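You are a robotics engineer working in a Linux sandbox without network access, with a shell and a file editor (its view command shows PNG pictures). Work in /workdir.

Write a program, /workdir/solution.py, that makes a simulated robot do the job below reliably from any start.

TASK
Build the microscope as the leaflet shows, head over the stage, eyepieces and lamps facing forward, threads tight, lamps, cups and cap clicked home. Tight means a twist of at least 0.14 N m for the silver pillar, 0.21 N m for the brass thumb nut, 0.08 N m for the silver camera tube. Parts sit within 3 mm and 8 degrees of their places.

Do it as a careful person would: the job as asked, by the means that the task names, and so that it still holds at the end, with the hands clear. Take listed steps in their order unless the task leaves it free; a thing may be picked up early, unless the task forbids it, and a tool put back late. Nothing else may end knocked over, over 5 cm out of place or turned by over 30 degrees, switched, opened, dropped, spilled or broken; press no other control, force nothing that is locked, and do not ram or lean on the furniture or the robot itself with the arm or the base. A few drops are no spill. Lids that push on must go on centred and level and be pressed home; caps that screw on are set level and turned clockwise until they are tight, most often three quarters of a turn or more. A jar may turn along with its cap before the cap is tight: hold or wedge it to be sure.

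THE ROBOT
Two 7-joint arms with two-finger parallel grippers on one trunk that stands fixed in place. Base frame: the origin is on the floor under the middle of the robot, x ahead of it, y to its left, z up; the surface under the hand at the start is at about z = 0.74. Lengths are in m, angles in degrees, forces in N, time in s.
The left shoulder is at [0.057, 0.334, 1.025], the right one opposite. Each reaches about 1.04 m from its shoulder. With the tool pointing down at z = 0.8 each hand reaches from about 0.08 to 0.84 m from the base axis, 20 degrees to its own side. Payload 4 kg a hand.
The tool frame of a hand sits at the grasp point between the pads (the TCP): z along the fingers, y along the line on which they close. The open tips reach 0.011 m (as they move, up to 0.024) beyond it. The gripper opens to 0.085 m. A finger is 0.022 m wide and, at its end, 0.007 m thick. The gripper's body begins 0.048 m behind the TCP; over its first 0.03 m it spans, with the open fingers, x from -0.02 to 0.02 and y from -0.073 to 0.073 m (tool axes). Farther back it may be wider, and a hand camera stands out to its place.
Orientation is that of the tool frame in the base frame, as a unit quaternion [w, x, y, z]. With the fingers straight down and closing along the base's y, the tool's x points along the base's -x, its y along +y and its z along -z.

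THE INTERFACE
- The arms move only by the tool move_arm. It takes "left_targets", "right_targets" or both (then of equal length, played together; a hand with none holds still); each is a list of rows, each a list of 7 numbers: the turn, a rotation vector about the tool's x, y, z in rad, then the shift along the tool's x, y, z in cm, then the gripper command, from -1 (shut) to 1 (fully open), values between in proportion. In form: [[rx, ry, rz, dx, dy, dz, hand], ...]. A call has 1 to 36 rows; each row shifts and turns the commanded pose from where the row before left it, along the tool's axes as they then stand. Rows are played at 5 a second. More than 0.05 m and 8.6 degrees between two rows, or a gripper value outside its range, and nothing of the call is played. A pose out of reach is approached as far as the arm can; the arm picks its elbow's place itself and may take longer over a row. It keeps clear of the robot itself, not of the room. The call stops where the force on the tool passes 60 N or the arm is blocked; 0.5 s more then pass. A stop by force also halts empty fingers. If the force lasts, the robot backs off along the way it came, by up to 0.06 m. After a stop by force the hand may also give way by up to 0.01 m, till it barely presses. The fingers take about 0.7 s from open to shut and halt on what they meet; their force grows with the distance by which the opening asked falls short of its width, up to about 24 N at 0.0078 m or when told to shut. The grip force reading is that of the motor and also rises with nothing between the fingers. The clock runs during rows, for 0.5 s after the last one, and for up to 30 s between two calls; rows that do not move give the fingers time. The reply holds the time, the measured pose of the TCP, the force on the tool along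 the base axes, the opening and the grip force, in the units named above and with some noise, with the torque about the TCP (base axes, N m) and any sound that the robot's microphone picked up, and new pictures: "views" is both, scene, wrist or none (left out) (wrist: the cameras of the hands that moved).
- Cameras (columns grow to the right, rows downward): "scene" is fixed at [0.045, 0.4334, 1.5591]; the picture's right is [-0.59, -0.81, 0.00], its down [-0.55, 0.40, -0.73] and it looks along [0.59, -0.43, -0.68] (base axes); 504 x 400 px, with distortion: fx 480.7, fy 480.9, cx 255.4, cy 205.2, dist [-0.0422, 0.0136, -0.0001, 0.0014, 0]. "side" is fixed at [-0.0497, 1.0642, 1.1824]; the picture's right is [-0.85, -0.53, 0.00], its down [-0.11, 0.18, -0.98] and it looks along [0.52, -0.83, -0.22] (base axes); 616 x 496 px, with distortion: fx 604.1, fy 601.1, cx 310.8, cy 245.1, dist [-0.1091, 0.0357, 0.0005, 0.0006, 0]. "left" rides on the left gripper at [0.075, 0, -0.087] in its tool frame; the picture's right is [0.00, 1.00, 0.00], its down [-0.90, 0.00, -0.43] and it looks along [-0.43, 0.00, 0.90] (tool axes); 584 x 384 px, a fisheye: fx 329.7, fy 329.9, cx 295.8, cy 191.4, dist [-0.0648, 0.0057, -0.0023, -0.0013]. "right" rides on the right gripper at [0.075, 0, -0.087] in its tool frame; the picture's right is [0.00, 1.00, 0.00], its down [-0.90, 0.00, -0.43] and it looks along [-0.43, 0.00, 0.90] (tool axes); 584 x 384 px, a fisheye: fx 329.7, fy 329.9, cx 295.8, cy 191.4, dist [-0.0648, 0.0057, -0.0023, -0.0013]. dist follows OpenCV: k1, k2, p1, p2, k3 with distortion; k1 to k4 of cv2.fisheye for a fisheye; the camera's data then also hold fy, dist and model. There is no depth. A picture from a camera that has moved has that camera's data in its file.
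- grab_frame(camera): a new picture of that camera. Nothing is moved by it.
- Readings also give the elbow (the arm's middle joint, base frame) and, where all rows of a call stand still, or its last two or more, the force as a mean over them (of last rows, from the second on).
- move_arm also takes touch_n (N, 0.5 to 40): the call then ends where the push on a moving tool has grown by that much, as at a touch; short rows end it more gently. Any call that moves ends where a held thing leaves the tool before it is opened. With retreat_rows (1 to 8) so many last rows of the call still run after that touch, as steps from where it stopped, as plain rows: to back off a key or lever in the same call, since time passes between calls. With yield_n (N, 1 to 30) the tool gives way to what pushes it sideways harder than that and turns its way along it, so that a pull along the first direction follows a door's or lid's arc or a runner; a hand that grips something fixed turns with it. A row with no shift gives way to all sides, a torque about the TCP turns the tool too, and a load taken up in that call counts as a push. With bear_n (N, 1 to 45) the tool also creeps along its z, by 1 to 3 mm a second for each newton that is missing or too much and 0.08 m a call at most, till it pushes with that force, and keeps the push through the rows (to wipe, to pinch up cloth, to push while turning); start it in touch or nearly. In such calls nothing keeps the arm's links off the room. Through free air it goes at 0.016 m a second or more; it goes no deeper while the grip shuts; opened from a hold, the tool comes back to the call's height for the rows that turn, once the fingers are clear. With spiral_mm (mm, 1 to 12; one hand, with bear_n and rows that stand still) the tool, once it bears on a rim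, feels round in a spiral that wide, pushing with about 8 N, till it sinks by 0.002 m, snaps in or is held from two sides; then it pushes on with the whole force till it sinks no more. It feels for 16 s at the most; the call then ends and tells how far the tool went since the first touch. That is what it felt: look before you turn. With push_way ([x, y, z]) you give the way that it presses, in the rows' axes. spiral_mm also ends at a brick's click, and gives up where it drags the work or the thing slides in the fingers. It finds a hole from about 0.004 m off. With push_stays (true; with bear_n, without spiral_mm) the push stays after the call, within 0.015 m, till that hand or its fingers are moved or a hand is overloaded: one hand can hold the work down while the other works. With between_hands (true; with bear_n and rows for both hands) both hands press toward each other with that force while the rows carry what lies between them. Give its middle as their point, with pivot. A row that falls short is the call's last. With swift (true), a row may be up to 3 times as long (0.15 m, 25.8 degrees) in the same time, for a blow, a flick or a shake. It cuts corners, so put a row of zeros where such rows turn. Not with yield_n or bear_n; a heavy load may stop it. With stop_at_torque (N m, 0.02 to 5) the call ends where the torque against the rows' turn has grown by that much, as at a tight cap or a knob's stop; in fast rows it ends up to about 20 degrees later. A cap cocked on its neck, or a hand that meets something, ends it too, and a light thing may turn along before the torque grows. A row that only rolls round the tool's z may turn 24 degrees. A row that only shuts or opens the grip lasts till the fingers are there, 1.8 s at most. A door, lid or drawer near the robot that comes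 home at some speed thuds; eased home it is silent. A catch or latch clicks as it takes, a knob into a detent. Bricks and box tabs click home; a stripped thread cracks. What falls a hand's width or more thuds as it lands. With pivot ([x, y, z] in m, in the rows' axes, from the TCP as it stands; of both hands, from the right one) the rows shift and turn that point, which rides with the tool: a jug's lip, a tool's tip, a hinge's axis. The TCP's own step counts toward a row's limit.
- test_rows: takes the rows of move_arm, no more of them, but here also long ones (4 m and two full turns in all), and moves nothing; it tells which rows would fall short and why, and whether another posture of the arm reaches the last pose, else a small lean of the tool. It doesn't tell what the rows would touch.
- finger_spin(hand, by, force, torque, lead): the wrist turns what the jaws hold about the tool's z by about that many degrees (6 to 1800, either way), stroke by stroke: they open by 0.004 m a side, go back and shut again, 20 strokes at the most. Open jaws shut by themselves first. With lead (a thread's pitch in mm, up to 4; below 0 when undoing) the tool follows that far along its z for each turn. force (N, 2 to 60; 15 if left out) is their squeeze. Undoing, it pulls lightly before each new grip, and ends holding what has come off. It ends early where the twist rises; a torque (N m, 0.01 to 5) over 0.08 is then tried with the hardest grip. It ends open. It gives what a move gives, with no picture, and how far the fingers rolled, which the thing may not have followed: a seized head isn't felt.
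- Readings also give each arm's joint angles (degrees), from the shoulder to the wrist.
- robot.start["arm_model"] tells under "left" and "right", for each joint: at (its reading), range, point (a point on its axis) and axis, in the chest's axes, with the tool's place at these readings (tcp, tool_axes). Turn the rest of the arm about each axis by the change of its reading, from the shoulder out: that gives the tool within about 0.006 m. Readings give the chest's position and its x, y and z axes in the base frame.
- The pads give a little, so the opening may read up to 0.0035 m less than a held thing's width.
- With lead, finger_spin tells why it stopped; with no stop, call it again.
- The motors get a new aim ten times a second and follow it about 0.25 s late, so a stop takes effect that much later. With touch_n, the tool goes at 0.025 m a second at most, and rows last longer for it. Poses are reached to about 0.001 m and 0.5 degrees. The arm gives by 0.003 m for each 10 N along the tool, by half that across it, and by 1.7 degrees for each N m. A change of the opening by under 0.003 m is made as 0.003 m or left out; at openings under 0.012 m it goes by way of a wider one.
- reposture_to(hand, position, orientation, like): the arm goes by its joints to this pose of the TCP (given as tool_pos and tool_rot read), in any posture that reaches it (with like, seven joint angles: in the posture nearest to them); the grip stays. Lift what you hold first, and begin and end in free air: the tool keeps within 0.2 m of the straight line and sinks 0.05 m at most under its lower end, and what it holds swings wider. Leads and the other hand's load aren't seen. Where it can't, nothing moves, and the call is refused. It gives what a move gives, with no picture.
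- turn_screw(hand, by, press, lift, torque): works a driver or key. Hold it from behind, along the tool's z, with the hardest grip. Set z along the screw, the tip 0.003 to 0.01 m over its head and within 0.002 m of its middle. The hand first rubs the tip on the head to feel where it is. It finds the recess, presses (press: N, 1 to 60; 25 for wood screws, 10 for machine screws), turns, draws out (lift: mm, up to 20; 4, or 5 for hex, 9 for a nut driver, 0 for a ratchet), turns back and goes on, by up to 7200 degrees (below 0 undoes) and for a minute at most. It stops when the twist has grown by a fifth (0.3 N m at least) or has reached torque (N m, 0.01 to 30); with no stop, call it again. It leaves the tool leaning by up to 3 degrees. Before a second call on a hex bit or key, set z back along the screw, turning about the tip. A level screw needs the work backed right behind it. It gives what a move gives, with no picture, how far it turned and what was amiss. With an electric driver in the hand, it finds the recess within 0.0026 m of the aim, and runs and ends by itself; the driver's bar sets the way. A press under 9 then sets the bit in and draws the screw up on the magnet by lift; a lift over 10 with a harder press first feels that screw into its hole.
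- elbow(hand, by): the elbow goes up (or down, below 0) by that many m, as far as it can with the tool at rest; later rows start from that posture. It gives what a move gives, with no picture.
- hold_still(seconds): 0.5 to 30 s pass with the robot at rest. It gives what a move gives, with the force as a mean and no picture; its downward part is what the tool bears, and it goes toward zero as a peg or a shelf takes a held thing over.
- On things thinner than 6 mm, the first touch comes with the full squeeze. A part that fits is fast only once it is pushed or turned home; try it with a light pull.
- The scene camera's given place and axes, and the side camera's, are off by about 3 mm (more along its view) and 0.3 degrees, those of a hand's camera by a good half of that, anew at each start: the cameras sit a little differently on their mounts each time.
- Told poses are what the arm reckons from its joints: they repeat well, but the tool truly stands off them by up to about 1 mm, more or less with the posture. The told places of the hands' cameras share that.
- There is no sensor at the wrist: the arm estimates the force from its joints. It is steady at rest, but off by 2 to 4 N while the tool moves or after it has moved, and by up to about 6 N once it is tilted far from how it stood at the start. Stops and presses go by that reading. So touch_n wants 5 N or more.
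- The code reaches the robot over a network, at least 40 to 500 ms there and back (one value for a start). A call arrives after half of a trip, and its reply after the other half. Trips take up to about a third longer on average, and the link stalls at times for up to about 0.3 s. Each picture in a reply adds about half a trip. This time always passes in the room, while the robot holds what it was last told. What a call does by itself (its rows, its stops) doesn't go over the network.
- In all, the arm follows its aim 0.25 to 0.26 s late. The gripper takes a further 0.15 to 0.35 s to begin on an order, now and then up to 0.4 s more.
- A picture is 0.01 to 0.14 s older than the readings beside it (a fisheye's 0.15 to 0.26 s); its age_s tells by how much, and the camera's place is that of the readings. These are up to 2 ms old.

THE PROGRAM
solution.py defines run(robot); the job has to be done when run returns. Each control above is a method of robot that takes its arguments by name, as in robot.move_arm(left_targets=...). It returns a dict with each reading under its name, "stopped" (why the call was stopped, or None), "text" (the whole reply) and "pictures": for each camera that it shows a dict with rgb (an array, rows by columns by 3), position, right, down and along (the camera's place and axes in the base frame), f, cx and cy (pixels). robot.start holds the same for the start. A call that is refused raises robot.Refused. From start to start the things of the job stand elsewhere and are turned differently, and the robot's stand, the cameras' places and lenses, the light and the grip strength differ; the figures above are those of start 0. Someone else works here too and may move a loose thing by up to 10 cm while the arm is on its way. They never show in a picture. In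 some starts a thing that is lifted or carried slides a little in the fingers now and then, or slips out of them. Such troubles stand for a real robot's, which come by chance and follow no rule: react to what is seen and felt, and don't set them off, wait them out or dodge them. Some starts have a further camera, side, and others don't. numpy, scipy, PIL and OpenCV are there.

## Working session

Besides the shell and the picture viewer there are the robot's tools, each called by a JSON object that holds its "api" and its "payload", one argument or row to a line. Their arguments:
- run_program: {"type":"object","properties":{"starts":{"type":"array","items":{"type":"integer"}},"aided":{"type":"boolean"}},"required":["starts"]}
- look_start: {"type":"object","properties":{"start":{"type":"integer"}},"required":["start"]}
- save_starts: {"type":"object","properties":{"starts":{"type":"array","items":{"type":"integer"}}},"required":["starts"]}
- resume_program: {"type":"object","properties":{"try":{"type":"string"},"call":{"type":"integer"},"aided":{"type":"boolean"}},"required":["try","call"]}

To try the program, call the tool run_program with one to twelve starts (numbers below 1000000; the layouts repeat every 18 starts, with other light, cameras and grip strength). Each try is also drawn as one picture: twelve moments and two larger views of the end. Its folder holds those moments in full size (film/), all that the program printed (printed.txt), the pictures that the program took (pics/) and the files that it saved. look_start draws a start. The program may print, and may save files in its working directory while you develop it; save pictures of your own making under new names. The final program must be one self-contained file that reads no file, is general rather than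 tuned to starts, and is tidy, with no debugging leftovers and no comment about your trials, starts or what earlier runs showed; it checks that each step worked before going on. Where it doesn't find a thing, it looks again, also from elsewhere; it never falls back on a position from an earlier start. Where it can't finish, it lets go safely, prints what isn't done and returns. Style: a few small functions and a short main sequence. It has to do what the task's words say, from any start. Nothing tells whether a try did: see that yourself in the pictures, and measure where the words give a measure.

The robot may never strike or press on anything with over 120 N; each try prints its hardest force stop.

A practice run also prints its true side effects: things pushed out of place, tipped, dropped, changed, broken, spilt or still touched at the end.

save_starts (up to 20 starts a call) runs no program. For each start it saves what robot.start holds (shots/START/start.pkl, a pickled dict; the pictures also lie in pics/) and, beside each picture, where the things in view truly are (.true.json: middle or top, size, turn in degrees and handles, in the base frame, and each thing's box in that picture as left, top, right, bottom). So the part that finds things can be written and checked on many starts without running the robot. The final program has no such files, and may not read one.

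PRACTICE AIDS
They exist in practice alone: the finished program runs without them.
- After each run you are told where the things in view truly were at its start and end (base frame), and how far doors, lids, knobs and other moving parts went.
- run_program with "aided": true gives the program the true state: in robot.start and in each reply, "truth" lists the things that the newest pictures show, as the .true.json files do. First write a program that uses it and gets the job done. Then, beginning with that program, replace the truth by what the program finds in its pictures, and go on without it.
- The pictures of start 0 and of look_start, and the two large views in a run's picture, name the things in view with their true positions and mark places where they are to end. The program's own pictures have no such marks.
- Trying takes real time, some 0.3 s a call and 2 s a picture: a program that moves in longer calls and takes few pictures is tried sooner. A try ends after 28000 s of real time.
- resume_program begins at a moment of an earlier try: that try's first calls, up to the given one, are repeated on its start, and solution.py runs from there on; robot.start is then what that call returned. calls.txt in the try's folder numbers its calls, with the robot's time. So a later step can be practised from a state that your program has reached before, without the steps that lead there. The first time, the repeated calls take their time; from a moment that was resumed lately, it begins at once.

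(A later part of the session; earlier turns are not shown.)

{"api": "run_program", "payload": {
  "starts": [105,106,107,108],
  "aided": true
}}

```text
start 105: the program ran to its end; ended at 3428 s after 1704 calls; force stops 0; side effects: sc head is still touched; picture: runs/026_start105/film.png
truly, at the start (base frame, m): microscope base middle [0.618, 0.08, 0.761], turned -90.0 degrees; black stage plate middle [0.657, -0.099, 0.759], turned -88.0 degrees; stage clip middle [0.731, -0.081, 0.768], turned -88.0 degrees; stage clip middle [0.733, -0.131, 0.768], turned -88.0 degrees; blue spacer sleeve middle [0.796, 0.154, 0.787], turned -93.0 degrees; red thrust ring middle [0.659, -0.174, 0.758], turned -88.0 degrees; focus arm middle [0.553, 0.254, 0.765], turned -79.0 degrees; steel washer middle [0.662, -0.244, 0.757], turned -88.0 degrees; microscope head middle [0.494, 0.371, 0.818], turned 90.0 degrees; green eyepiece camera middle [0.544, -0.177, 0.766], turned -42.0 degrees; eyepiece middle [0.42, 0.001, 0.765], turned -53.0 degrees; eyepiece middle [0.787, 0.003, 0.765], turned 172.0 degrees; spot lamp middle [0.745, -0.191, 0.805], turned -88.0 degrees; spot lamp middle [0.747, -0.251, 0.805], turned -88.0 degrees; silver pillar middle [0.724, 0.271, 0.837], turned -75.0 degrees; brass thumb nut middle [0.409, -0.197, 0.747], turned -51.0 degrees
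truly, at the end (base frame, m): microscope base middle [0.556, 0.08, 0.761], turned -89.0 degrees; black stage plate middle [0.516, 0.08, 0.765], turned -14.0 degrees; stage clip middle [0.544, 0.095, 0.766], turned -76.0 degrees; stage clip middle [0.545, 0.06, 0.766], turned -88.0 degrees; blue spacer sleeve middle [0.631, 0.082, 0.817], turned -129.0 degrees; red thrust ring middle [0.631, 0.082, 0.867], turned -124.0 degrees; focus arm middle [0.568, 0.079, 0.893], turned -88.0 degrees; steel washer middle [0.631, 0.082, 0.92], turned -69.0 degrees; microscope head middle [0.508, 0.078, 0.918], turned -88.0 degrees; green eyepiece camera middle [0.527, 0.078, 1.012], turned -84.0 degrees; eyepiece middle [0.479, 0.045, 0.991], turned -88.0 degrees; eyepiece middle [0.477, 0.109, 0.991], turned -88.0 degrees; spot lamp middle [0.544, 0.146, 0.804], turned -89.0 degrees; spot lamp middle [0.547, 0.013, 0.804], turned -85.0 degrees; silver pillar middle [0.631, 0.082, 0.859], turned -117.0 degrees; brass thumb nut middle [0.631, 0.082, 0.928], turned -170.0 degrees
t.kind} does not stay where it is seen")
<run_path>.Trouble: the cup does not stay where it is seen

start 106: the program ran to its end; ended at 873 s after 481 calls; force stops 0; side effects: none; picture: runs/026_start106/film.png
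truly, at the start (base frame, m): microscope base middle [0.603, 0.042, 0.761], turned -88.0 degrees; black stage plate middle [0.667, -0.122, 0.759], turned -89.0 degrees; stage clip middle [0.742, -0.105, 0.768], turned -89.0 degrees; stage clip middle [0.743, -0.155, 0.768], turned -89.0 degrees; blue spacer sleeve middle [0.789, -0.022, 0.787], turned 112.0 degrees; red thrust ring middle [0.669, -0.197, 0.758], turned -89.0 degrees; focus arm middle [0.641, 0.253, 0.765], turned -93.0 degrees; steel washer middle [0.67, -0.267, 0.757], turned -89.0 degrees; microscope head middle [0.46, 0.319, 0.818], turned 135.0 degrees; green eyepiece camera middle [0.574, -0.192, 0.766], turned -125.0 degrees; eyepiece middle [0.568, -0.34, 0.765], turned -61.0 degrees; eyepiece middle [0.527, -0.427, 0.765], turned 112.0 degrees; spot lamp middle [0.754, -0.215, 0.805], turned -89.0 degrees; spot lamp middle [0.755, -0.275, 0.805], turned -89.0 degrees; silver pillar middle [0.781, 0.188, 0.837], turned -91.0 degrees; brass thumb nut middle [0.431, -0.101, 0.747], turned 49.0 degrees
truly, at the end (base frame, m): microscope base middle [0.534, 0.107, 0.761], turned -86.0 degrees; black stage plate middle [0.494, 0.103, 0.765], turned -12.0 degrees; stage clip middle [0.521, 0.126, 0.766], turned -85.0 degrees; stage clip middle [0.524, 0.085, 0.766], turned -85.0 degrees; blue spacer sleeve middle [0.609, 0.112, 0.817], turned 101.0 degrees; red thrust ring middle [0.608, 0.112, 0.867], turned -116.0 degrees; focus arm middle [0.641, 0.253, 0.765], turned -93.0 degrees; steel washer middle [0.67, -0.267, 0.757], turned -89.0 degrees; microscope head middle [0.46, 0.319, 0.818], turned 135.0 degrees; green eyepiece camera middle [0.574, -0.192, 0.766], turned -125.0 degrees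; eyepiece middle [0.568, -0.34, 0.765], turned -61.0 degrees; eyepiece middle [0.527, -0.427, 0.765], turned 112.0 degrees; spot lamp middle [0.519, 0.172, 0.804], turned -87.0 degrees; spot lamp middle [0.529, 0.04, 0.804], turned -87.0 degrees; silver pillar middle [0.609, 0.112, 0.859], turned -162.0 degrees; brass thumb nut middle [0.431, -0.101, 0.747], turned 49.0 degrees
n take the {part.kind} where it is")
<run_path>.Trouble: no hand can take the focus arm where it is

start 107: the program ran to its end; ended at 1896 s after 818 calls; force stops 0; side effects: sc head is still touched; picture: runs/026_start107/film.png
truly, at the start (base frame, m): microscope base middle [0.597, -0.003, 0.761], turned -95.0 degrees; black stage plate middle [0.673, -0.203, 0.759], turned -89.0 degrees; stage clip middle [0.748, -0.187, 0.768], turned -89.0 degrees; stage clip middle [0.748, -0.237, 0.768], turned -89.0 degrees; blue spacer sleeve middle [0.683, 0.162, 0.787], turned -47.0 degrees; red thrust ring middle [0.674, -0.278, 0.758], turned -89.0 degrees; focus arm middle [0.481, 0.211, 0.765], turned 72.0 degrees; steel washer middle [0.675, -0.348, 0.757], turned -89.0 degrees; microscope head middle [0.659, 0.359, 0.818], turned -49.0 degrees; green eyepiece camera middle [0.574, -0.272, 0.766], turned 54.0 degrees; eyepiece middle [0.744, -0.461, 0.765], turned 177.0 degrees; eyepiece middle [0.469, -0.442, 0.765], turned -170.0 degrees; spot lamp middle [0.759, -0.297, 0.805], turned -89.0 degrees; spot lamp middle [0.76, -0.357, 0.805], turned -89.0 degrees; silver pillar middle [0.819, 0.158, 0.837], turned -86.0 degrees; brass thumb nut middle [0.582, -0.493, 0.747], turned 107.0 degrees
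truly, at the end (base frame, m): microscope base middle [0.53, 0.033, 0.761], turned -109.0 degrees; black stage plate middle [0.492, 0.046, 0.765], turned -35.0 degrees; stage clip middle [0.527, 0.059, 0.766], turned -121.0 degrees; stage clip middle [0.523, 0.029, 0.766], turned -156.0 degrees; blue spacer sleeve middle [0.601, 0.009, 0.817], turned 14.0 degrees; red thrust ring middle [0.601, 0.009, 0.867], turned -128.0 degrees; focus arm middle [0.546, 0.04, 0.894], turned -120.0 degrees; steel washer middle [0.601, 0.008, 0.92], turned -113.0 degrees; microscope head middle [0.458, -0.284, 0.788], turned 88.0 degrees; green eyepiece camera middle [0.574, -0.272, 0.766], turned 54.0 degrees; eyepiece middle [0.744, -0.461, 0.765], turned 177.0 degrees; eyepiece middle [0.469, -0.442, 0.765], turned -170.0 degrees; spot lamp middle [0.542, 0.098, 0.804], turned -109.0 degrees; spot lamp middle [0.499, -0.027, 0.804], turned -109.0 degrees; silver pillar middle [0.601, 0.008, 0.859], turned -165.0 degrees; brass thumb nut middle [0.601, 0.008, 0.928], turned -42.0 degrees
it should: {reply['stopped']}")
<run_path>.Trouble: the left hand did not get where it should: None

start 108: the program ran to its end; ended at 1477 s after 702 calls; force stops 0; side effects: sc head is still touched; picture: runs/026_start108/film.png
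truly, at the start (base frame, m): microscope base middle [0.501, -0.031, 0.761], turned 93.0 degrees; black stage plate middle [0.65, -0.223, 0.759], turned -71.0 degrees; stage clip middle [0.716, -0.184, 0.768], turned -71.0 degrees; stage clip middle [0.732, -0.232, 0.768], turned -71.0 degrees; blue spacer sleeve middle [0.744, 0.355, 0.787], turned 81.0 degrees; red thrust ring middle [0.674, -0.294, 0.758], turned -71.0 degrees; focus arm middle [0.608, 0.17, 0.765], turned 76.0 degrees; steel washer middle [0.696, -0.36, 0.757], turned -71.0 degrees; microscope head middle [0.588, 0.334, 0.818], turned 48.0 degrees; green eyepiece camera middle [0.5, -0.282, 0.766], turned 91.0 degrees; eyepiece middle [0.734, -0.087, 0.765], turned 110.0 degrees; eyepiece middle [0.542, -0.188, 0.765], turned 4.0 degrees; spot lamp middle [0.76, -0.285, 0.805], turned -71.0 degrees; spot lamp middle [0.78, -0.342, 0.805], turned -71.0 degrees; silver pillar middle [0.704, 0.032, 0.837], turned -125.0 degrees; brass thumb nut middle [0.565, -0.395, 0.747], turned 177.0 degrees
truly, at the end (base frame, m): microscope base middle [0.501, -0.031, 0.761], turned 93.0 degrees; black stage plate middle [0.54, -0.029, 0.765], turned -28.0 degrees; stage clip middle [0.513, -0.05, 0.766], turned 93.0 degrees; stage clip middle [0.511, -0.016, 0.766], turned 79.0 degrees; blue spacer sleeve middle [0.426, -0.035, 0.817], turned 19.0 degrees; red thrust ring middle [0.426, -0.034, 0.867], turned -4.0 degrees; focus arm middle [0.489, -0.032, 0.893], turned 92.0 degrees; steel washer middle [0.426, -0.034, 0.92], turned -18.0 degrees; microscope head middle [0.549, -0.03, 0.918], turned 92.0 degrees; green eyepiece camera middle [0.5, -0.282, 0.766], turned 91.0 degrees; eyepiece middle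 [0.734, -0.087, 0.765], turned 110.0 degrees; eyepiece middle [0.542, -0.188, 0.765], turned 4.0 degrees; spot lamp middle [0.514, -0.096, 0.804], turned 94.0 degrees; spot lamp middle [0.508, 0.035, 0.804], turned 92.0 degrees; silver pillar middle [0.426, -0.035, 0.859], turned 133.0 degrees; brass thumb nut middle [0.426, -0.035, 0.928], turned 99.0 degrees
Trouble(f"the {arm.side} arm finds no free way")
<run_path>.Trouble: the left arm finds no free way
```

```bash
cd /workdir; N=22 python3 sm.py 26
```

```text
== 105
124 : set aside eyepiece 
295 clip: [34] clip loose [1 -4 0 0 13] 
342 pillar: [40] clip in [1 -4 0 0 9] 
372 pillar: [44] clip in [1 -1 0 0 0] 
645 lamp: [56] lamp held [-1 0 -1 0 4] 
697 lamp: [58] lamp in [0 0 2 0 -1] 
715 lamp: [60] lamp in [-1 -1 2 0 4] 
715 lamp: aligned 0 -0.4 -0.7 | 0 0.0 2.8 
727 sleeve: [61] lamp in [0 0 2 0 1] 
759 sleeve: [65] lamp in [0 -1 2 0 -2] 
847 focus arm: way l risk 2.27 legs [2] 
868 focus arm: way l risk 2.28 legs [1, 9, 6, 1] 
918 focus arm: [77] focus arm loose [1 -5 -1 1 4] 
928 washer: [78] focus arm in [1 0 0 1 0] 
948 washer: ! r heard: thud stopped in row 7 (right hand): the held thing left the tool; the commanded pose is now the mea 
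948 washer: TROUBLE a part slipped out of the right hand 
953 washer: find_again washer [0.634 036 0.74] 
966 washer: [81] washer loose [10 -26 9 0 0] 
974 washer: washer [0.645 062 0.748] 0 tilt 0 [0.71 0.56 0.25] 
984 washer: [84] washer loose [-1 0 1 0 0] 
994 washer: washer [0.645 062 0.748] -0 tilt 0 [0.55 0.54 0.13] 
994 washer: washer [0.645 062 0.748] -0 tilt 3 [0.54 0.54 0.54] 
== 106
107 : set aside cap 
122 : [17] base in [-18 63 0 0 0] 
159 : sight[21] base 0.02 0.03 
162 : sight[22] base 0.03 0.02 
162 : find_again base [0.601 0.043 0.74] 
164 : [23] base in [-16 62 0 0 1] 
173 : base [0.586 0.105 0.74] -178 tilt 0 [0.85 0.22 0.09] 
180 : [26] base in [-1 0 0 0 0] 
189 : base [0.586 0.105 0.74] -178 tilt 0 [0.79 0.79 0.18] 
217 : base [0.553 0.106 0.74] -176 tilt 0 [0.77 0.76 0.76] 
238 : base [0.534 0.106 0.74] -176 tilt 0 [0.74 0.73 0.73] 
282 plate: seated -0.2 0.2 2.3 | 0 0.0 105.0 
298 clip: [42] clip held [1 -3 0 2 7] 
308 clip: SLID[43] 0.24 0.08 0.38 [3. 2. -13.] w 12.8 
328 clip: [45] clip in [0 0 -1 0 0] 
343 clip: aligned -0.2 0 -1.0 | 0 0.0 -0.1 
398 pillar: sight[54] pillar 0.50 0.17 
426 pillar: sight[57] pillar 0.55 0.16 
688 sleeve: way r risk 2.06 legs [2, 9, 7, 3] 
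807 focus arm: set aside focus arm 
807 focus arm: TROUBLE no hand can take the focus arm where it is 
820 focus arm: set aside focus arm 
== 107
135 : set aside cup 
221 : [23] base in [1 4 -1 -1 -2] 
226 plate: [24] base in [0 0 0 0 0] 
362 pillar: sight[39] pillar 0.43 0.18 
572 lamp: [47] clip in [0 -1 -1 0 3] 
630 lamp: [51] clip in [2 0 -1 0 0] 
630 lamp: way r risk 2.67 legs [2, 9, 9, 3] 
630 lamp: TROUBLE the right arm finds no free way 
652 lamp: way r risk 1.68 legs [1, 14, 5, 2] 
830 sleeve: [61] lamp in [1 -1 1 0 3] 
961 focus arm: [72] focus arm loose [0 7 -1 1 -5] 
978 washer: [73] focus arm in [0 1 -1 1 -1] 
992 washer: [75] washer held [0 0 3 1 0] 
1016 washer: [77] lamp in [-1 1 2 0 -3] 
1024 nut: [78] lamp in [1 0 2 0 0] 
1044 nut: ! r heard: thud stopped in row 5 (right hand): the held thing left the tool; the commanded pose is now the mea 
1044 nut: TROUBLE a part slipped out of the right hand 
1049 nut: find_again nut [0.594 -0.336 0.74] 
1054 nut: [81] nut loose [-3 -40 0 0 0] 
1064 nut: nut [0.59 -0.376 0.754] 180 tilt 180 [0.69 0.68 0.33] 
1078 nut: [84] nut loose [1 0 0 -180 0] 
1091 nut: nut [0.591 -0.376 0.74] -0 tilt 0 [0.64 0.53 0.52] 
== 108
178 clip: [23] clip held [1 3 0 3 -9] 
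196 clip: [24] clip held [-2 -3 0 2 -9] 
218 clip: [27] clip in [0 0 0 0 -1] 
234 clip: aligned -0.5 0 -1.0 | 0 0.0 -0.4 
256 clip: [32] clip held [-1 6 -1 2 -14] 
276 clip: [33] clip held [-1 -6 -1 1 -15] 
298 pillar: [35] clip in [0 -5 1 0 -11] 
300 pillar: sight[36] pillar 0.52 0.15 
300 pillar: find_again foot [0.704 0.032 0.74] 
324 pillar: foot [0.704 0.033 0.74] 0 tilt 0 [0.6 0.08 0.05] 
358 pillar: foot [0.704 0.032 0.74] -0 tilt 0 [0.58 0.57 0.04] 
422 pillar: [49] clip in [0 -1 1 0 1] 
763 sleeve: sight[64] base 0.35 0.00 
790 sleeve: sleeve [0.426 035 0.77] -118 tilt 0 [0.67 0.49] 
803 ring: [66] lamp in [0 2 2 0 3] 
893 focus arm: [75] lamp in [1 2 2 0 0] 
1229 nut: [88] focus arm in [2 -7 1 0 -7] 
1239 cap: [89] focus arm in [0 0 1 0 -1] 
1340 tube: [100] lamp in [0 1 1 0 3] 
1356 tube: [101] focus arm in [-1 2 -1 0 2] 
1356 tube: [101] head in [0 3 -1 0 0] 
1356 tube: head 0.2 2.9 0 | 0 0.0 -0.1 
```

```bash
cd /workdir && wc -l src/*.py && cat build.sh && ls
```

```text
   39 src/0_dbg.py
  251 src/a_geom.py
  104 src/b_parts.py
  165 src/c_arm.py
  231 src/d_sight.py
  280 src/e_plan.py
  175 src/f_find.py
  431 src/g_job.py
 1676 total
#!/bin/bash
# build.sh [final]
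cd /workdir
if [ "$1" = final ]; then cat src/[a-z]_*.py | grep -v '# DBG' > solution.py; else cat src/0_dbg.py src/[a-z]_*.py > solution.py; fi
python3 -c "import ast;ast.parse(open('/workdir/solution.py').read())" && wc -l solution.py
build.sh
dev.py
e1.py
e10.py
e11.py
e12.py
e13.py
e2.py
e3.py
e4.py
e5.py
e6.py
e7.py
e8.py
e9.py
fitted.pkl
geo.py
lg.sh
lib0.py
lib1.py
meas.py
mk.sh
mont.py
old_geom.py
par.sh
pics
runs
shots
sm.py
solution.py
src
start0
t1.py
t10.py
t11.py
t12.py
t13.py
t14.py
t15.py
t16.py
t17.py
t18.py
t19.py
t2.py
t20.py
t21.py
t22.py
t23.py
t24.py
t25.py
t26.py
t27.py
t3.py
t4.py
t5.py
t6.py
t7.py
t8.py
t9.py
v
vw.py
```

```bash
cd /workdir && cat src/a_geom.py src/b_parts.py
```

```text
"""Builds the microscope of the leaflet with two arms and their hand cameras.

Every part is a small model made of cylinders and boxes. The same models serve to find the parts in
the pictures, to choose grips and ways that touch nothing, and to check each step afterwards.
"""
import copy
import functools
import itertools
from dataclasses import dataclass, field

import cv2
import numpy as np
from scipy.spatial import ConvexHull
from scipy.spatial.transform import Rotation

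MM = 0.001
UP = np.array([0.0, 0.0, 1.0])
TABLE = 0.74


class Trouble(Exception):
    """An action did not work out as it should."""


# ---------------------------------------------------------------- poses (4 x 4 matrices)

def pose(x=0.0, y=0.0, z=0.0, yaw=0.0, pitch=0.0, roll=0.0):
    T = np.eye(4)
    T[:3, :3] = Rotation.from_euler("ZYX", [yaw, pitch, roll], degrees=True).as_matrix()
    T[:3, 3] = x, y, z
    return T


def at(x=0.0, y=0.0, z=0.0, yaw=0.0, pitch=0.0, roll=0.0):
    """A pose given in mm."""
    return pose(x * MM, y * MM, z * MM, yaw, pitch, roll)


def nudge(v):
    """The pose for a shift v[:3] and a rotation vector v[3:]."""
    T = np.eye(4)
    T[:3, :3] = Rotation.from_rotvec(v[3:]).as_matrix()
    T[:3, 3] = v[:3]
    return T


def turn_of(T):
    return Rotation.from_matrix(T[..., :3, :3]).as_rotvec()


def inv(T):
    return np.linalg.inv(T)


def apply(T, points):
    return np.asarray(points) @ T[:3, :3].T + T[:3, 3]


def shifted(T, by):
    T = T.copy()
    T[..., :3, 3] += by
    return T


def norm(v):
    return np.linalg.norm(v, axis=-1)


def dot(u, v):
    return (u * v).sum(-1)


def unit(v):
    return v / (norm(v)[..., None] + 1e-12)


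def wrap(degrees):
    return (degrees + 180.0) % 360.0 - 180.0


def yaw_of(T):
    return float(np.degrees(np.arctan2(T[1, 0], T[0, 0])))


def angle(u, v, about=None):
    """The angle from u to v in degrees, with a sign if an axis is given."""
    across = np.cross(u, v)
    return np.degrees(np.arctan2(norm(across) if about is None else dot(across, about), dot(u, v)))


def gap(A, B):
    return norm(A[..., :3, 3] - B[..., :3, 3])


# ---------------------------------------------------------------- solids

class Round:
    """A cylinder or cone about z from z0 to z1, perhaps with a bore; sizes in mm."""

    def __init__(self, colour, z0, z1, r0, r1=None, bore=0.0, place=np.eye(4)):
        self.colour, self.place = colour, place
        self.z0, self.z1, self.bore = z0 * MM, z1 * MM, bore * MM
        self.r0, self.r1 = r0 * MM, (r0 if r1 is None else r1) * MM
        self.slope = (self.r1 - self.r0) / (self.z1 - self.z0)
        r = max(self.r0, self.r1)
        self.low, self.high = np.array([-r, -r, self.z0]), np.array([r, r, self.z1])

    def hit(self, eye, rays):
        """How far each ray goes until it meets the solid, and the normal there (shortened in the dim bore)."""
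        depths = []
        for r, k in ((self.r0, self.slope), (self.bore or np.nan, 0.0)):
            s, ds = r + k * (eye[2] - self.z0), k * rays[:, 2]
            a = rays[:, 0] ** 2 + rays[:, 1] ** 2 - ds ** 2
            b = rays[:, :2] @ eye[:2] - s * ds
            root = np.sqrt(b * b - a * (eye[:2] @ eye[:2] - s * s))
            for t in ((-b - root) / a, (-b + root) / a):
                z = eye[2] + t * rays[:, 2]
                depths.append(np.where((z >= self.z0) & (z <= self.z1) & (t > 0), t, np.inf))
        for z, r in ((self.z0, self.r0), (self.z1, self.r1)):
            t = (z - eye[2]) / rays[:, 2]
            out = np.hypot(eye[0] + t * rays[:, 0], eye[1] + t * rays[:, 1])
            depths.append(np.where((out <= r) & (out >= self.bore) & (t > 0), t, np.inf))
        depth, face = np.min(depths, 0), np.argmin(depths, 0)
        outward = unit((eye + depth[:, None] * rays) * [1, 1, 0])
        normal = outward * np.array([1, 1, -1, -1, 0, 0])[face, None]
        normal[:, 2] = np.array([-self.slope, -self.slope, 0, 0, -1, 1])[face]
        return depth, unit(normal) * np.array([1, 1, 0.5, 0.5, 1, 1])[face, None]

    def edges(self, eye, step):
        """Points on the rims and on the outline as seen from the eye, with their tangents."""
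        found = []
        for z, r in ((self.z0, self.r0), (self.z1, self.r1), (self.z0, self.bore), (self.z1, self.bore)):
            if r > 0:
                a = np.linspace(0, 2 * np.pi, max(12, int(2 * np.pi * r / step)), endpoint=False)
                found.append(np.c_[r * np.cos(a), r * np.sin(a), 0 * a + z, -np.sin(a), np.cos(a), 0 * a])
        c = (self.r0 + self.slope * (eye[2] - self.z0)) / (np.hypot(eye[0], eye[1]) + 1e-9)
        if abs(c) < 1:
            for a in np.arctan2(eye[1], eye[0]) + np.array([-1, 1]) * np.arccos(c):
                ends = np.outer([self.r0, self.r1], [np.cos(a), np.sin(a), 0]) + np.outer([self.z0, self.z1], UP)
                found.append(line(*ends, step))
        return np.vstack(found)

    def distance(self, p):
        """How far points are from the solid, a narrow bore counted as filled."""
        r = np.hypot(p[..., 0], p[..., 1])
        out = np.maximum(r - self.high[0], self.bore - r if self.bore > 0.02 else -1.0)
        return outside(np.stack([out, np.maximum(self.z0 - p[..., 2], p[..., 2] - self.z1)], -1))


class Box:
    """A box between the given bounds, in mm."""

    def __init__(self, colour, xs, ys, zs, place=np.eye(4)):
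        self.colour, self.place = colour, place
        self.low, self.high = np.sort(np.array([xs, ys, zs], float)).T * MM

    def hit(self, eye, rays):
        a, b = (self.low - eye) / rays, (self.high - eye) / rays
        enter, leave = np.minimum(a, b), np.maximum(a, b).min(1)
        t = enter.max(1)
        return np.where((t < leave) & (t > 0), t, np.inf), -np.sign(rays) * np.eye(3)[enter.argmax(1)]

    def edges(self, eye, step):
        found = []
        for corner in np.array(list(np.ndindex(2, 2, 2))):
            start = np.where(corner, self.high, self.low)
            found += [line(start, np.where(np.arange(3) == axis, self.high, start), step)
                      for axis in np.flatnonzero(corner == 0)]
        return np.vstack(found)

    def distance(self, p):
        return outside(np.maximum(self.low - p, p - self.high))


def outside(excess):
    return norm(np.maximum(excess, 0)) + np.minimum(excess.max(-1), 0)


def line(a, b, step):
    n = max(1, int(norm(b - a) / step))
    return np.c_[a + np.outer((np.arange(n) + 0.5) / n, b - a), np.tile(unit(b - a), (n, 1))]


def placed(solids, T):
    """A scene: solids, each with its pose in the robot's base frame."""
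    return [(solid, T @ solid.place) for solid in solids]


def ball(solid, T):
    return apply(T, (solid.low + solid.high) / 2), norm(solid.high - solid.low) / 2


def cast(scene, eye, rays):
    """For each ray the depth, the index of the solid that it meets (-1 for none) and the normal there."""
    depth, which, normal = np.full(len(rays), np.inf), np.full(len(rays), -1), np.zeros((len(rays), 3))
    with np.errstate(all="ignore"):
        for k, (solid, T) in enumerate(scene):
            centre, radius = ball(solid, T)
            offset = centre - eye
            near = np.flatnonzero(offset @ offset - np.maximum(rays @ offset, 0) ** 2 < radius ** 2)
            if len(near):
                t, n = solid.hit((eye - T[:3, 3]) @ T[:3, :3], rays[near] @ T[:3, :3])
                nearer = t < depth[near]
                near = near[nearer]
                depth[near], which[near], normal[near] = t[nearer], k, n[nearer] @ T[:3, :3].T
    return depth, which, normal


def clearance(scene, points, radii=0.0, enough=0.03):
    """For each set of points (sets x points x 3) its distance from the scene, up to `enough`."""
    radii = np.broadcast_to(radii, points.shape[1])
    least = np.full(len(points), enough)
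    middle = points.mean(1)
    spread = (norm(points - middle[:, None]) + radii).max(1)
    low, high = middle.min(0) - spread.max() - enough, middle.max(0) + spread.max() + enough
    for solid, T in scene:
        centre, radius = ball(solid, T)
        if outside(np.maximum(low - centre, centre - high)) > radius:
            continue
        back = inv(T)
        near = np.flatnonzero(solid.distance(apply(back, middle)) - spread < least)
        if len(near):
            least[near] = np.minimum(least[near], (solid.distance(apply(back, points[near])) - radii).min(1))
    return least


def skin(solids, step=0.008):
    """Points all over the surfaces of solids."""
    found = []
    for solid in solids:
        axes = [np.linspace(a, b, int((b - a) / step) + 2) for a, b in zip(solid.low, solid.high)]
        grid = np.stack(np.meshgrid(*axes), -1).reshape(-1, 3)
        points = np.vstack([solid.edges(UP, step)[:, :3], grid[abs(solid.distance(grid) + step / 3) < step / 2]])
        found.append(apply(solid.place, points))
    points = np.vstack(found)
    return points[np.unique(np.round(points / (0.6 * step)), axis=0, return_index=True)[1]]


def patches(points):
    """Sorts points into sets of 24 near neighbours."""
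    if len(points) <= 24:
        return np.resize(points, (1, 24, 3))
    points = points[np.argsort(points[:, np.ptp(points, axis=0).argmax()])]
    half = 24 * ((len(points) + 23) // 48)
    return np.vstack([patches(points[:half]), patches(points[half:])])


def room_left(scene, poses, sets):
    """How far each set of points stays from the scene when it rides with each of the poses."""
    points = sets.reshape(-1, 3) @ poses[:, :3, :3].swapaxes(1, 2) + poses[:, None, :3, 3]
    return clearance(scene, points.reshape(-1, *sets.shape[1:])).reshape(len(poses), -1)


# ---------------------------------------------------------------- the things (mm; x is forward, z up)

# Colours as they compare with the table top; the last figure tells how much a surface shines.
GREY, WHITE, PAPER = (1.0, 1.0, 1.0, 0), (1.58, 1.52, 1.43, 0), (2.2, 2.1, 1.95, 0)
BLACK, RUBBER, LENS = (0.41, 0.4, 0.4, 0), (0.66, 0.65, 0.67, 0), (0.23, 0.31, 0.41, 0)
WOOD, RED = (1.08, 0.8, 0.53, 0), (1.44, 0.53, 0.42, 0)
BLUE, GREEN = (0.43, 0.7, 1.15, 0), (0.56, 0.98, 0.73, 0)
STEEL, BRASS = (1.0, 0.97, 0.93, 1), (1.0, 0.75, 0.23, 1)
UNKNOWN = (np.nan,) * 4

BOTH = (-1, 1)
LAMP_HEAD = at(12.7, 0, 84.6, pitch=-54.3)
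EYE_TUBES = [at(35, 32 * side, 147, pitch=35) for side in BOTH]

SHAPES = {
    "base": [Box(WHITE, (-115, 115), (-90, 90), (6, 22)), Round(WHITE, 22, 30, 21, place=at(-75)),
             Round(STEEL, 30, 43, 4.5, place=at(-75)), Round(BLACK, 22, 24, 34, bore=29.6, place=at(40)),
             *[Round(BLACK, 22, 22.2, 6, place=at(0, 66 * side)) for side in BOTH],
             *[Round(BLACK, 22, 22.2, 5.25, place=at(-8, 20 * side)) for side in BOTH]],
    "tray": [Box(WOOD, (-115, 35), (-115, 115), (0, 8)), Box(WOOD, (-108, -82), (-110, 110), (8, 24))],
    "foot": [Round(WOOD, 0, 8, 32), Round(WOOD, 8, 16, 4)],
    "leaflet": [Box(PAPER, (0, 3), (-210, 210), (0, 90), place=at(pitch=30)),
                Box(UNKNOWN, (0, 3), (-210, 210), (90, 297), place=at(pitch=30)),
                Box(UNKNOWN, (45, 148), (-208, 208), (0, 75))],
    "plate": [Round(BLACK, 0, 6, 29)],
    "clip": [Round(STEEL, -13, 0, 2.5), Round(STEEL, 0, 15.3, 4.8), Round(STEEL, 15.3, 22, 6.4),
             Box(STEEL, (4, 46), (-4, 4), (5.6, 6.6))],
    "pillar": [Round(STEEL, 0, 148, 12.5), Round(STEEL, 148, 178, 4)],
    "lamp": [Round(STEEL, -10, 0, 3), Round(BLACK, 0, 26, 11), Round(BLACK, 26, 32.5, 11, 3.3),
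             Round(STEEL, 32.5, 75, 3), Round(BLACK, -16.5, 0, 8.8, place=LAMP_HEAD),
             Round(BLACK, 0, 5.7, 8.8, 5, place=LAMP_HEAD)],
    "sleeve": [Round(BLUE, 0, 95, 17, bore=12.9), Round(BLACK, 1, 2, 12.4)],
    "ring": [Round(RED, 0, 4, 20, bore=12.9)],
    "focus arm": [Round(WHITE, 0, 50, 22, bore=12.8), Box(WHITE, (15, 72), (-18.5, 18.5), (1, 48)),
                  Box(WHITE, (72, 83), (-12, 12), (2, 20)), Round(WHITE, 0, 22, 34.5, bore=26, place=at(115)),
                  *[Round(BLACK, 18.5, 35, 15, place=at(52, 0, 25, roll=90 * side)) for side in BOTH]],
    "washer": [Round(STEEL, 0, 3, 17, bore=4.3)],
    "nut": [Round(BRASS, 0, 3, 9), Round(BRASS, 3, 14, 15.8, bore=4)],
    "cap": [Round(BLACK, 0, 13, 7.9), Round(BLACK, 13, 16, 7.9, 5)],
    "head": [Round(BLACK, 0, 50, 24), Round(WHITE, 50, 90, 31), Box(WHITE, (-28, 28), (-48, 48), (90, 118)),
             Round(STEEL, 118, 126, 11, place=at(-11)),
             *[Round(BLACK, -44, 0, 15, bore=11.8, place=mouth) for mouth in EYE_TUBES]],
    "tube": [Round(STEEL, 0, 48, 14.5, bore=11.8), Round(BLACK, 1, 2, 11.8)],
    "camera": [Round(STEEL, 0, 19, 11.3), Round(GREEN, 19, 23, 14, 21.8), Round(GREEN, 23, 52, 21.8),
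               Round(BLACK, 52, 52.2, 17)],
    "eyepiece": [Round(STEEL, 0, 20, 11.5), Round(BLACK, 20, 35, 14.3), Round(WHITE, 35, 37, 14.4),
                 Round(BLACK, 37, 44, 14.3), Round(BLACK, 44, 50, 13), Round(LENS, 50, 50.2, 9)],
    "cup": [Round(RUBBER, 0, 9.5, 16.3, bore=13.3), Round(RUBBER, 9.5, 15.7, 17.5, 18.7, bore=14)],
}
ON_TRAY = [("plate", at(0, -75, 16)), ("ring", at(0, 0, 16)), ("washer", at(0, 70, 16)),
           ("clip", at(-95, -90, 24)), ("clip", at(-95, -40, 24)),
           ("lamp", at(-95, 20, 24)), ("lamp", at(-95, 80, 24))]


def finger_reach(width):
    """How far the finger tips stand beyond the TCP at an opening."""
    return 0.0245 - 0.0575 + np.sqrt(0.0575 ** 2 - (width / 2 - 0.0057) ** 2)


def hand_shape(width):
    """The gripper at an opening, in the tool frame."""
    inner, tip = width / 2 / MM, finger_reach(width) / MM
    solids = [Box(UNKNOWN, (-19, 19), (-16, 16), (-70, -48)), Box(UNKNOWN, (-32, 32), (-40, 40), (-140, -72)),
              Box(UNKNOWN, (62, 100), (-24, 24), (-130, -89)), Box(UNKNOWN, (-62, -30), (-22, 22), (-150, -88)),
              Box(UNKNOWN, (30, 84), (-46, 46), (-190, -140)), Round(UNKNOWN, -200, -140, 47)]
    for s in BOTH:
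        lean = np.degrees(np.arcsin((inner - 5.7) / 57.5))
        solids += [Box(UNKNOWN, (-11, 11), (s * inner, s * (inner + 7.5)), (tip - 38, tip)),
                   Box(UNKNOWN, (-8, 8), (s * (inner + 7), s * (inner + 15)), (tip - 38, tip - 12)),
                   Box(UNKNOWN, (-14, 14), (s * (inner + 1), s * (inner + 32)), (tip - 58, tip - 39)),
                   Box(UNKNOWN, (-15, 15), (-6, 6), (0, 58), place=at(0, s * 13.2, -77.8, roll=-s * lean)),
                   Box(UNKNOWN, (-12, 12), (s * (inner + 14), s * (inner / 5 + 64)), (-92, tip - 56))]
    return solids


class Part:
    """A thing whose pose is kept relative to what bears it: another part, a hand, or the table (None)."""

    def __init__(self, kind, T, parent=None):
        self.kind, self.built_in = kind, False
        self.likely = []  # poses in which it may have come to rest if it slipped from the hand
        self.bias, self.plainness = np.eye(4), 0.0  # how the hand's camera saw it when it was gripped
        self.put(T, parent)

    @property
    def T(self):
        return self.place if self.parent is None else self.parent.T @ self.place

    def put(self, T, parent):
        self.parent, self.place = parent, T if parent is None else inv(parent.T) @ T

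    def rides_on(self, other):
        return self is other or self.parent is other or isinstance(self.parent, Part) and self.parent.rides_on(other)

    def root(self):
        return self.parent.root() if isinstance(self.parent, Part) else self

    def tilt(self):
        return angle(self.T[:3, 2], UP)

    def scene(self):
        return placed(SHAPES[self.kind], self.T)
```

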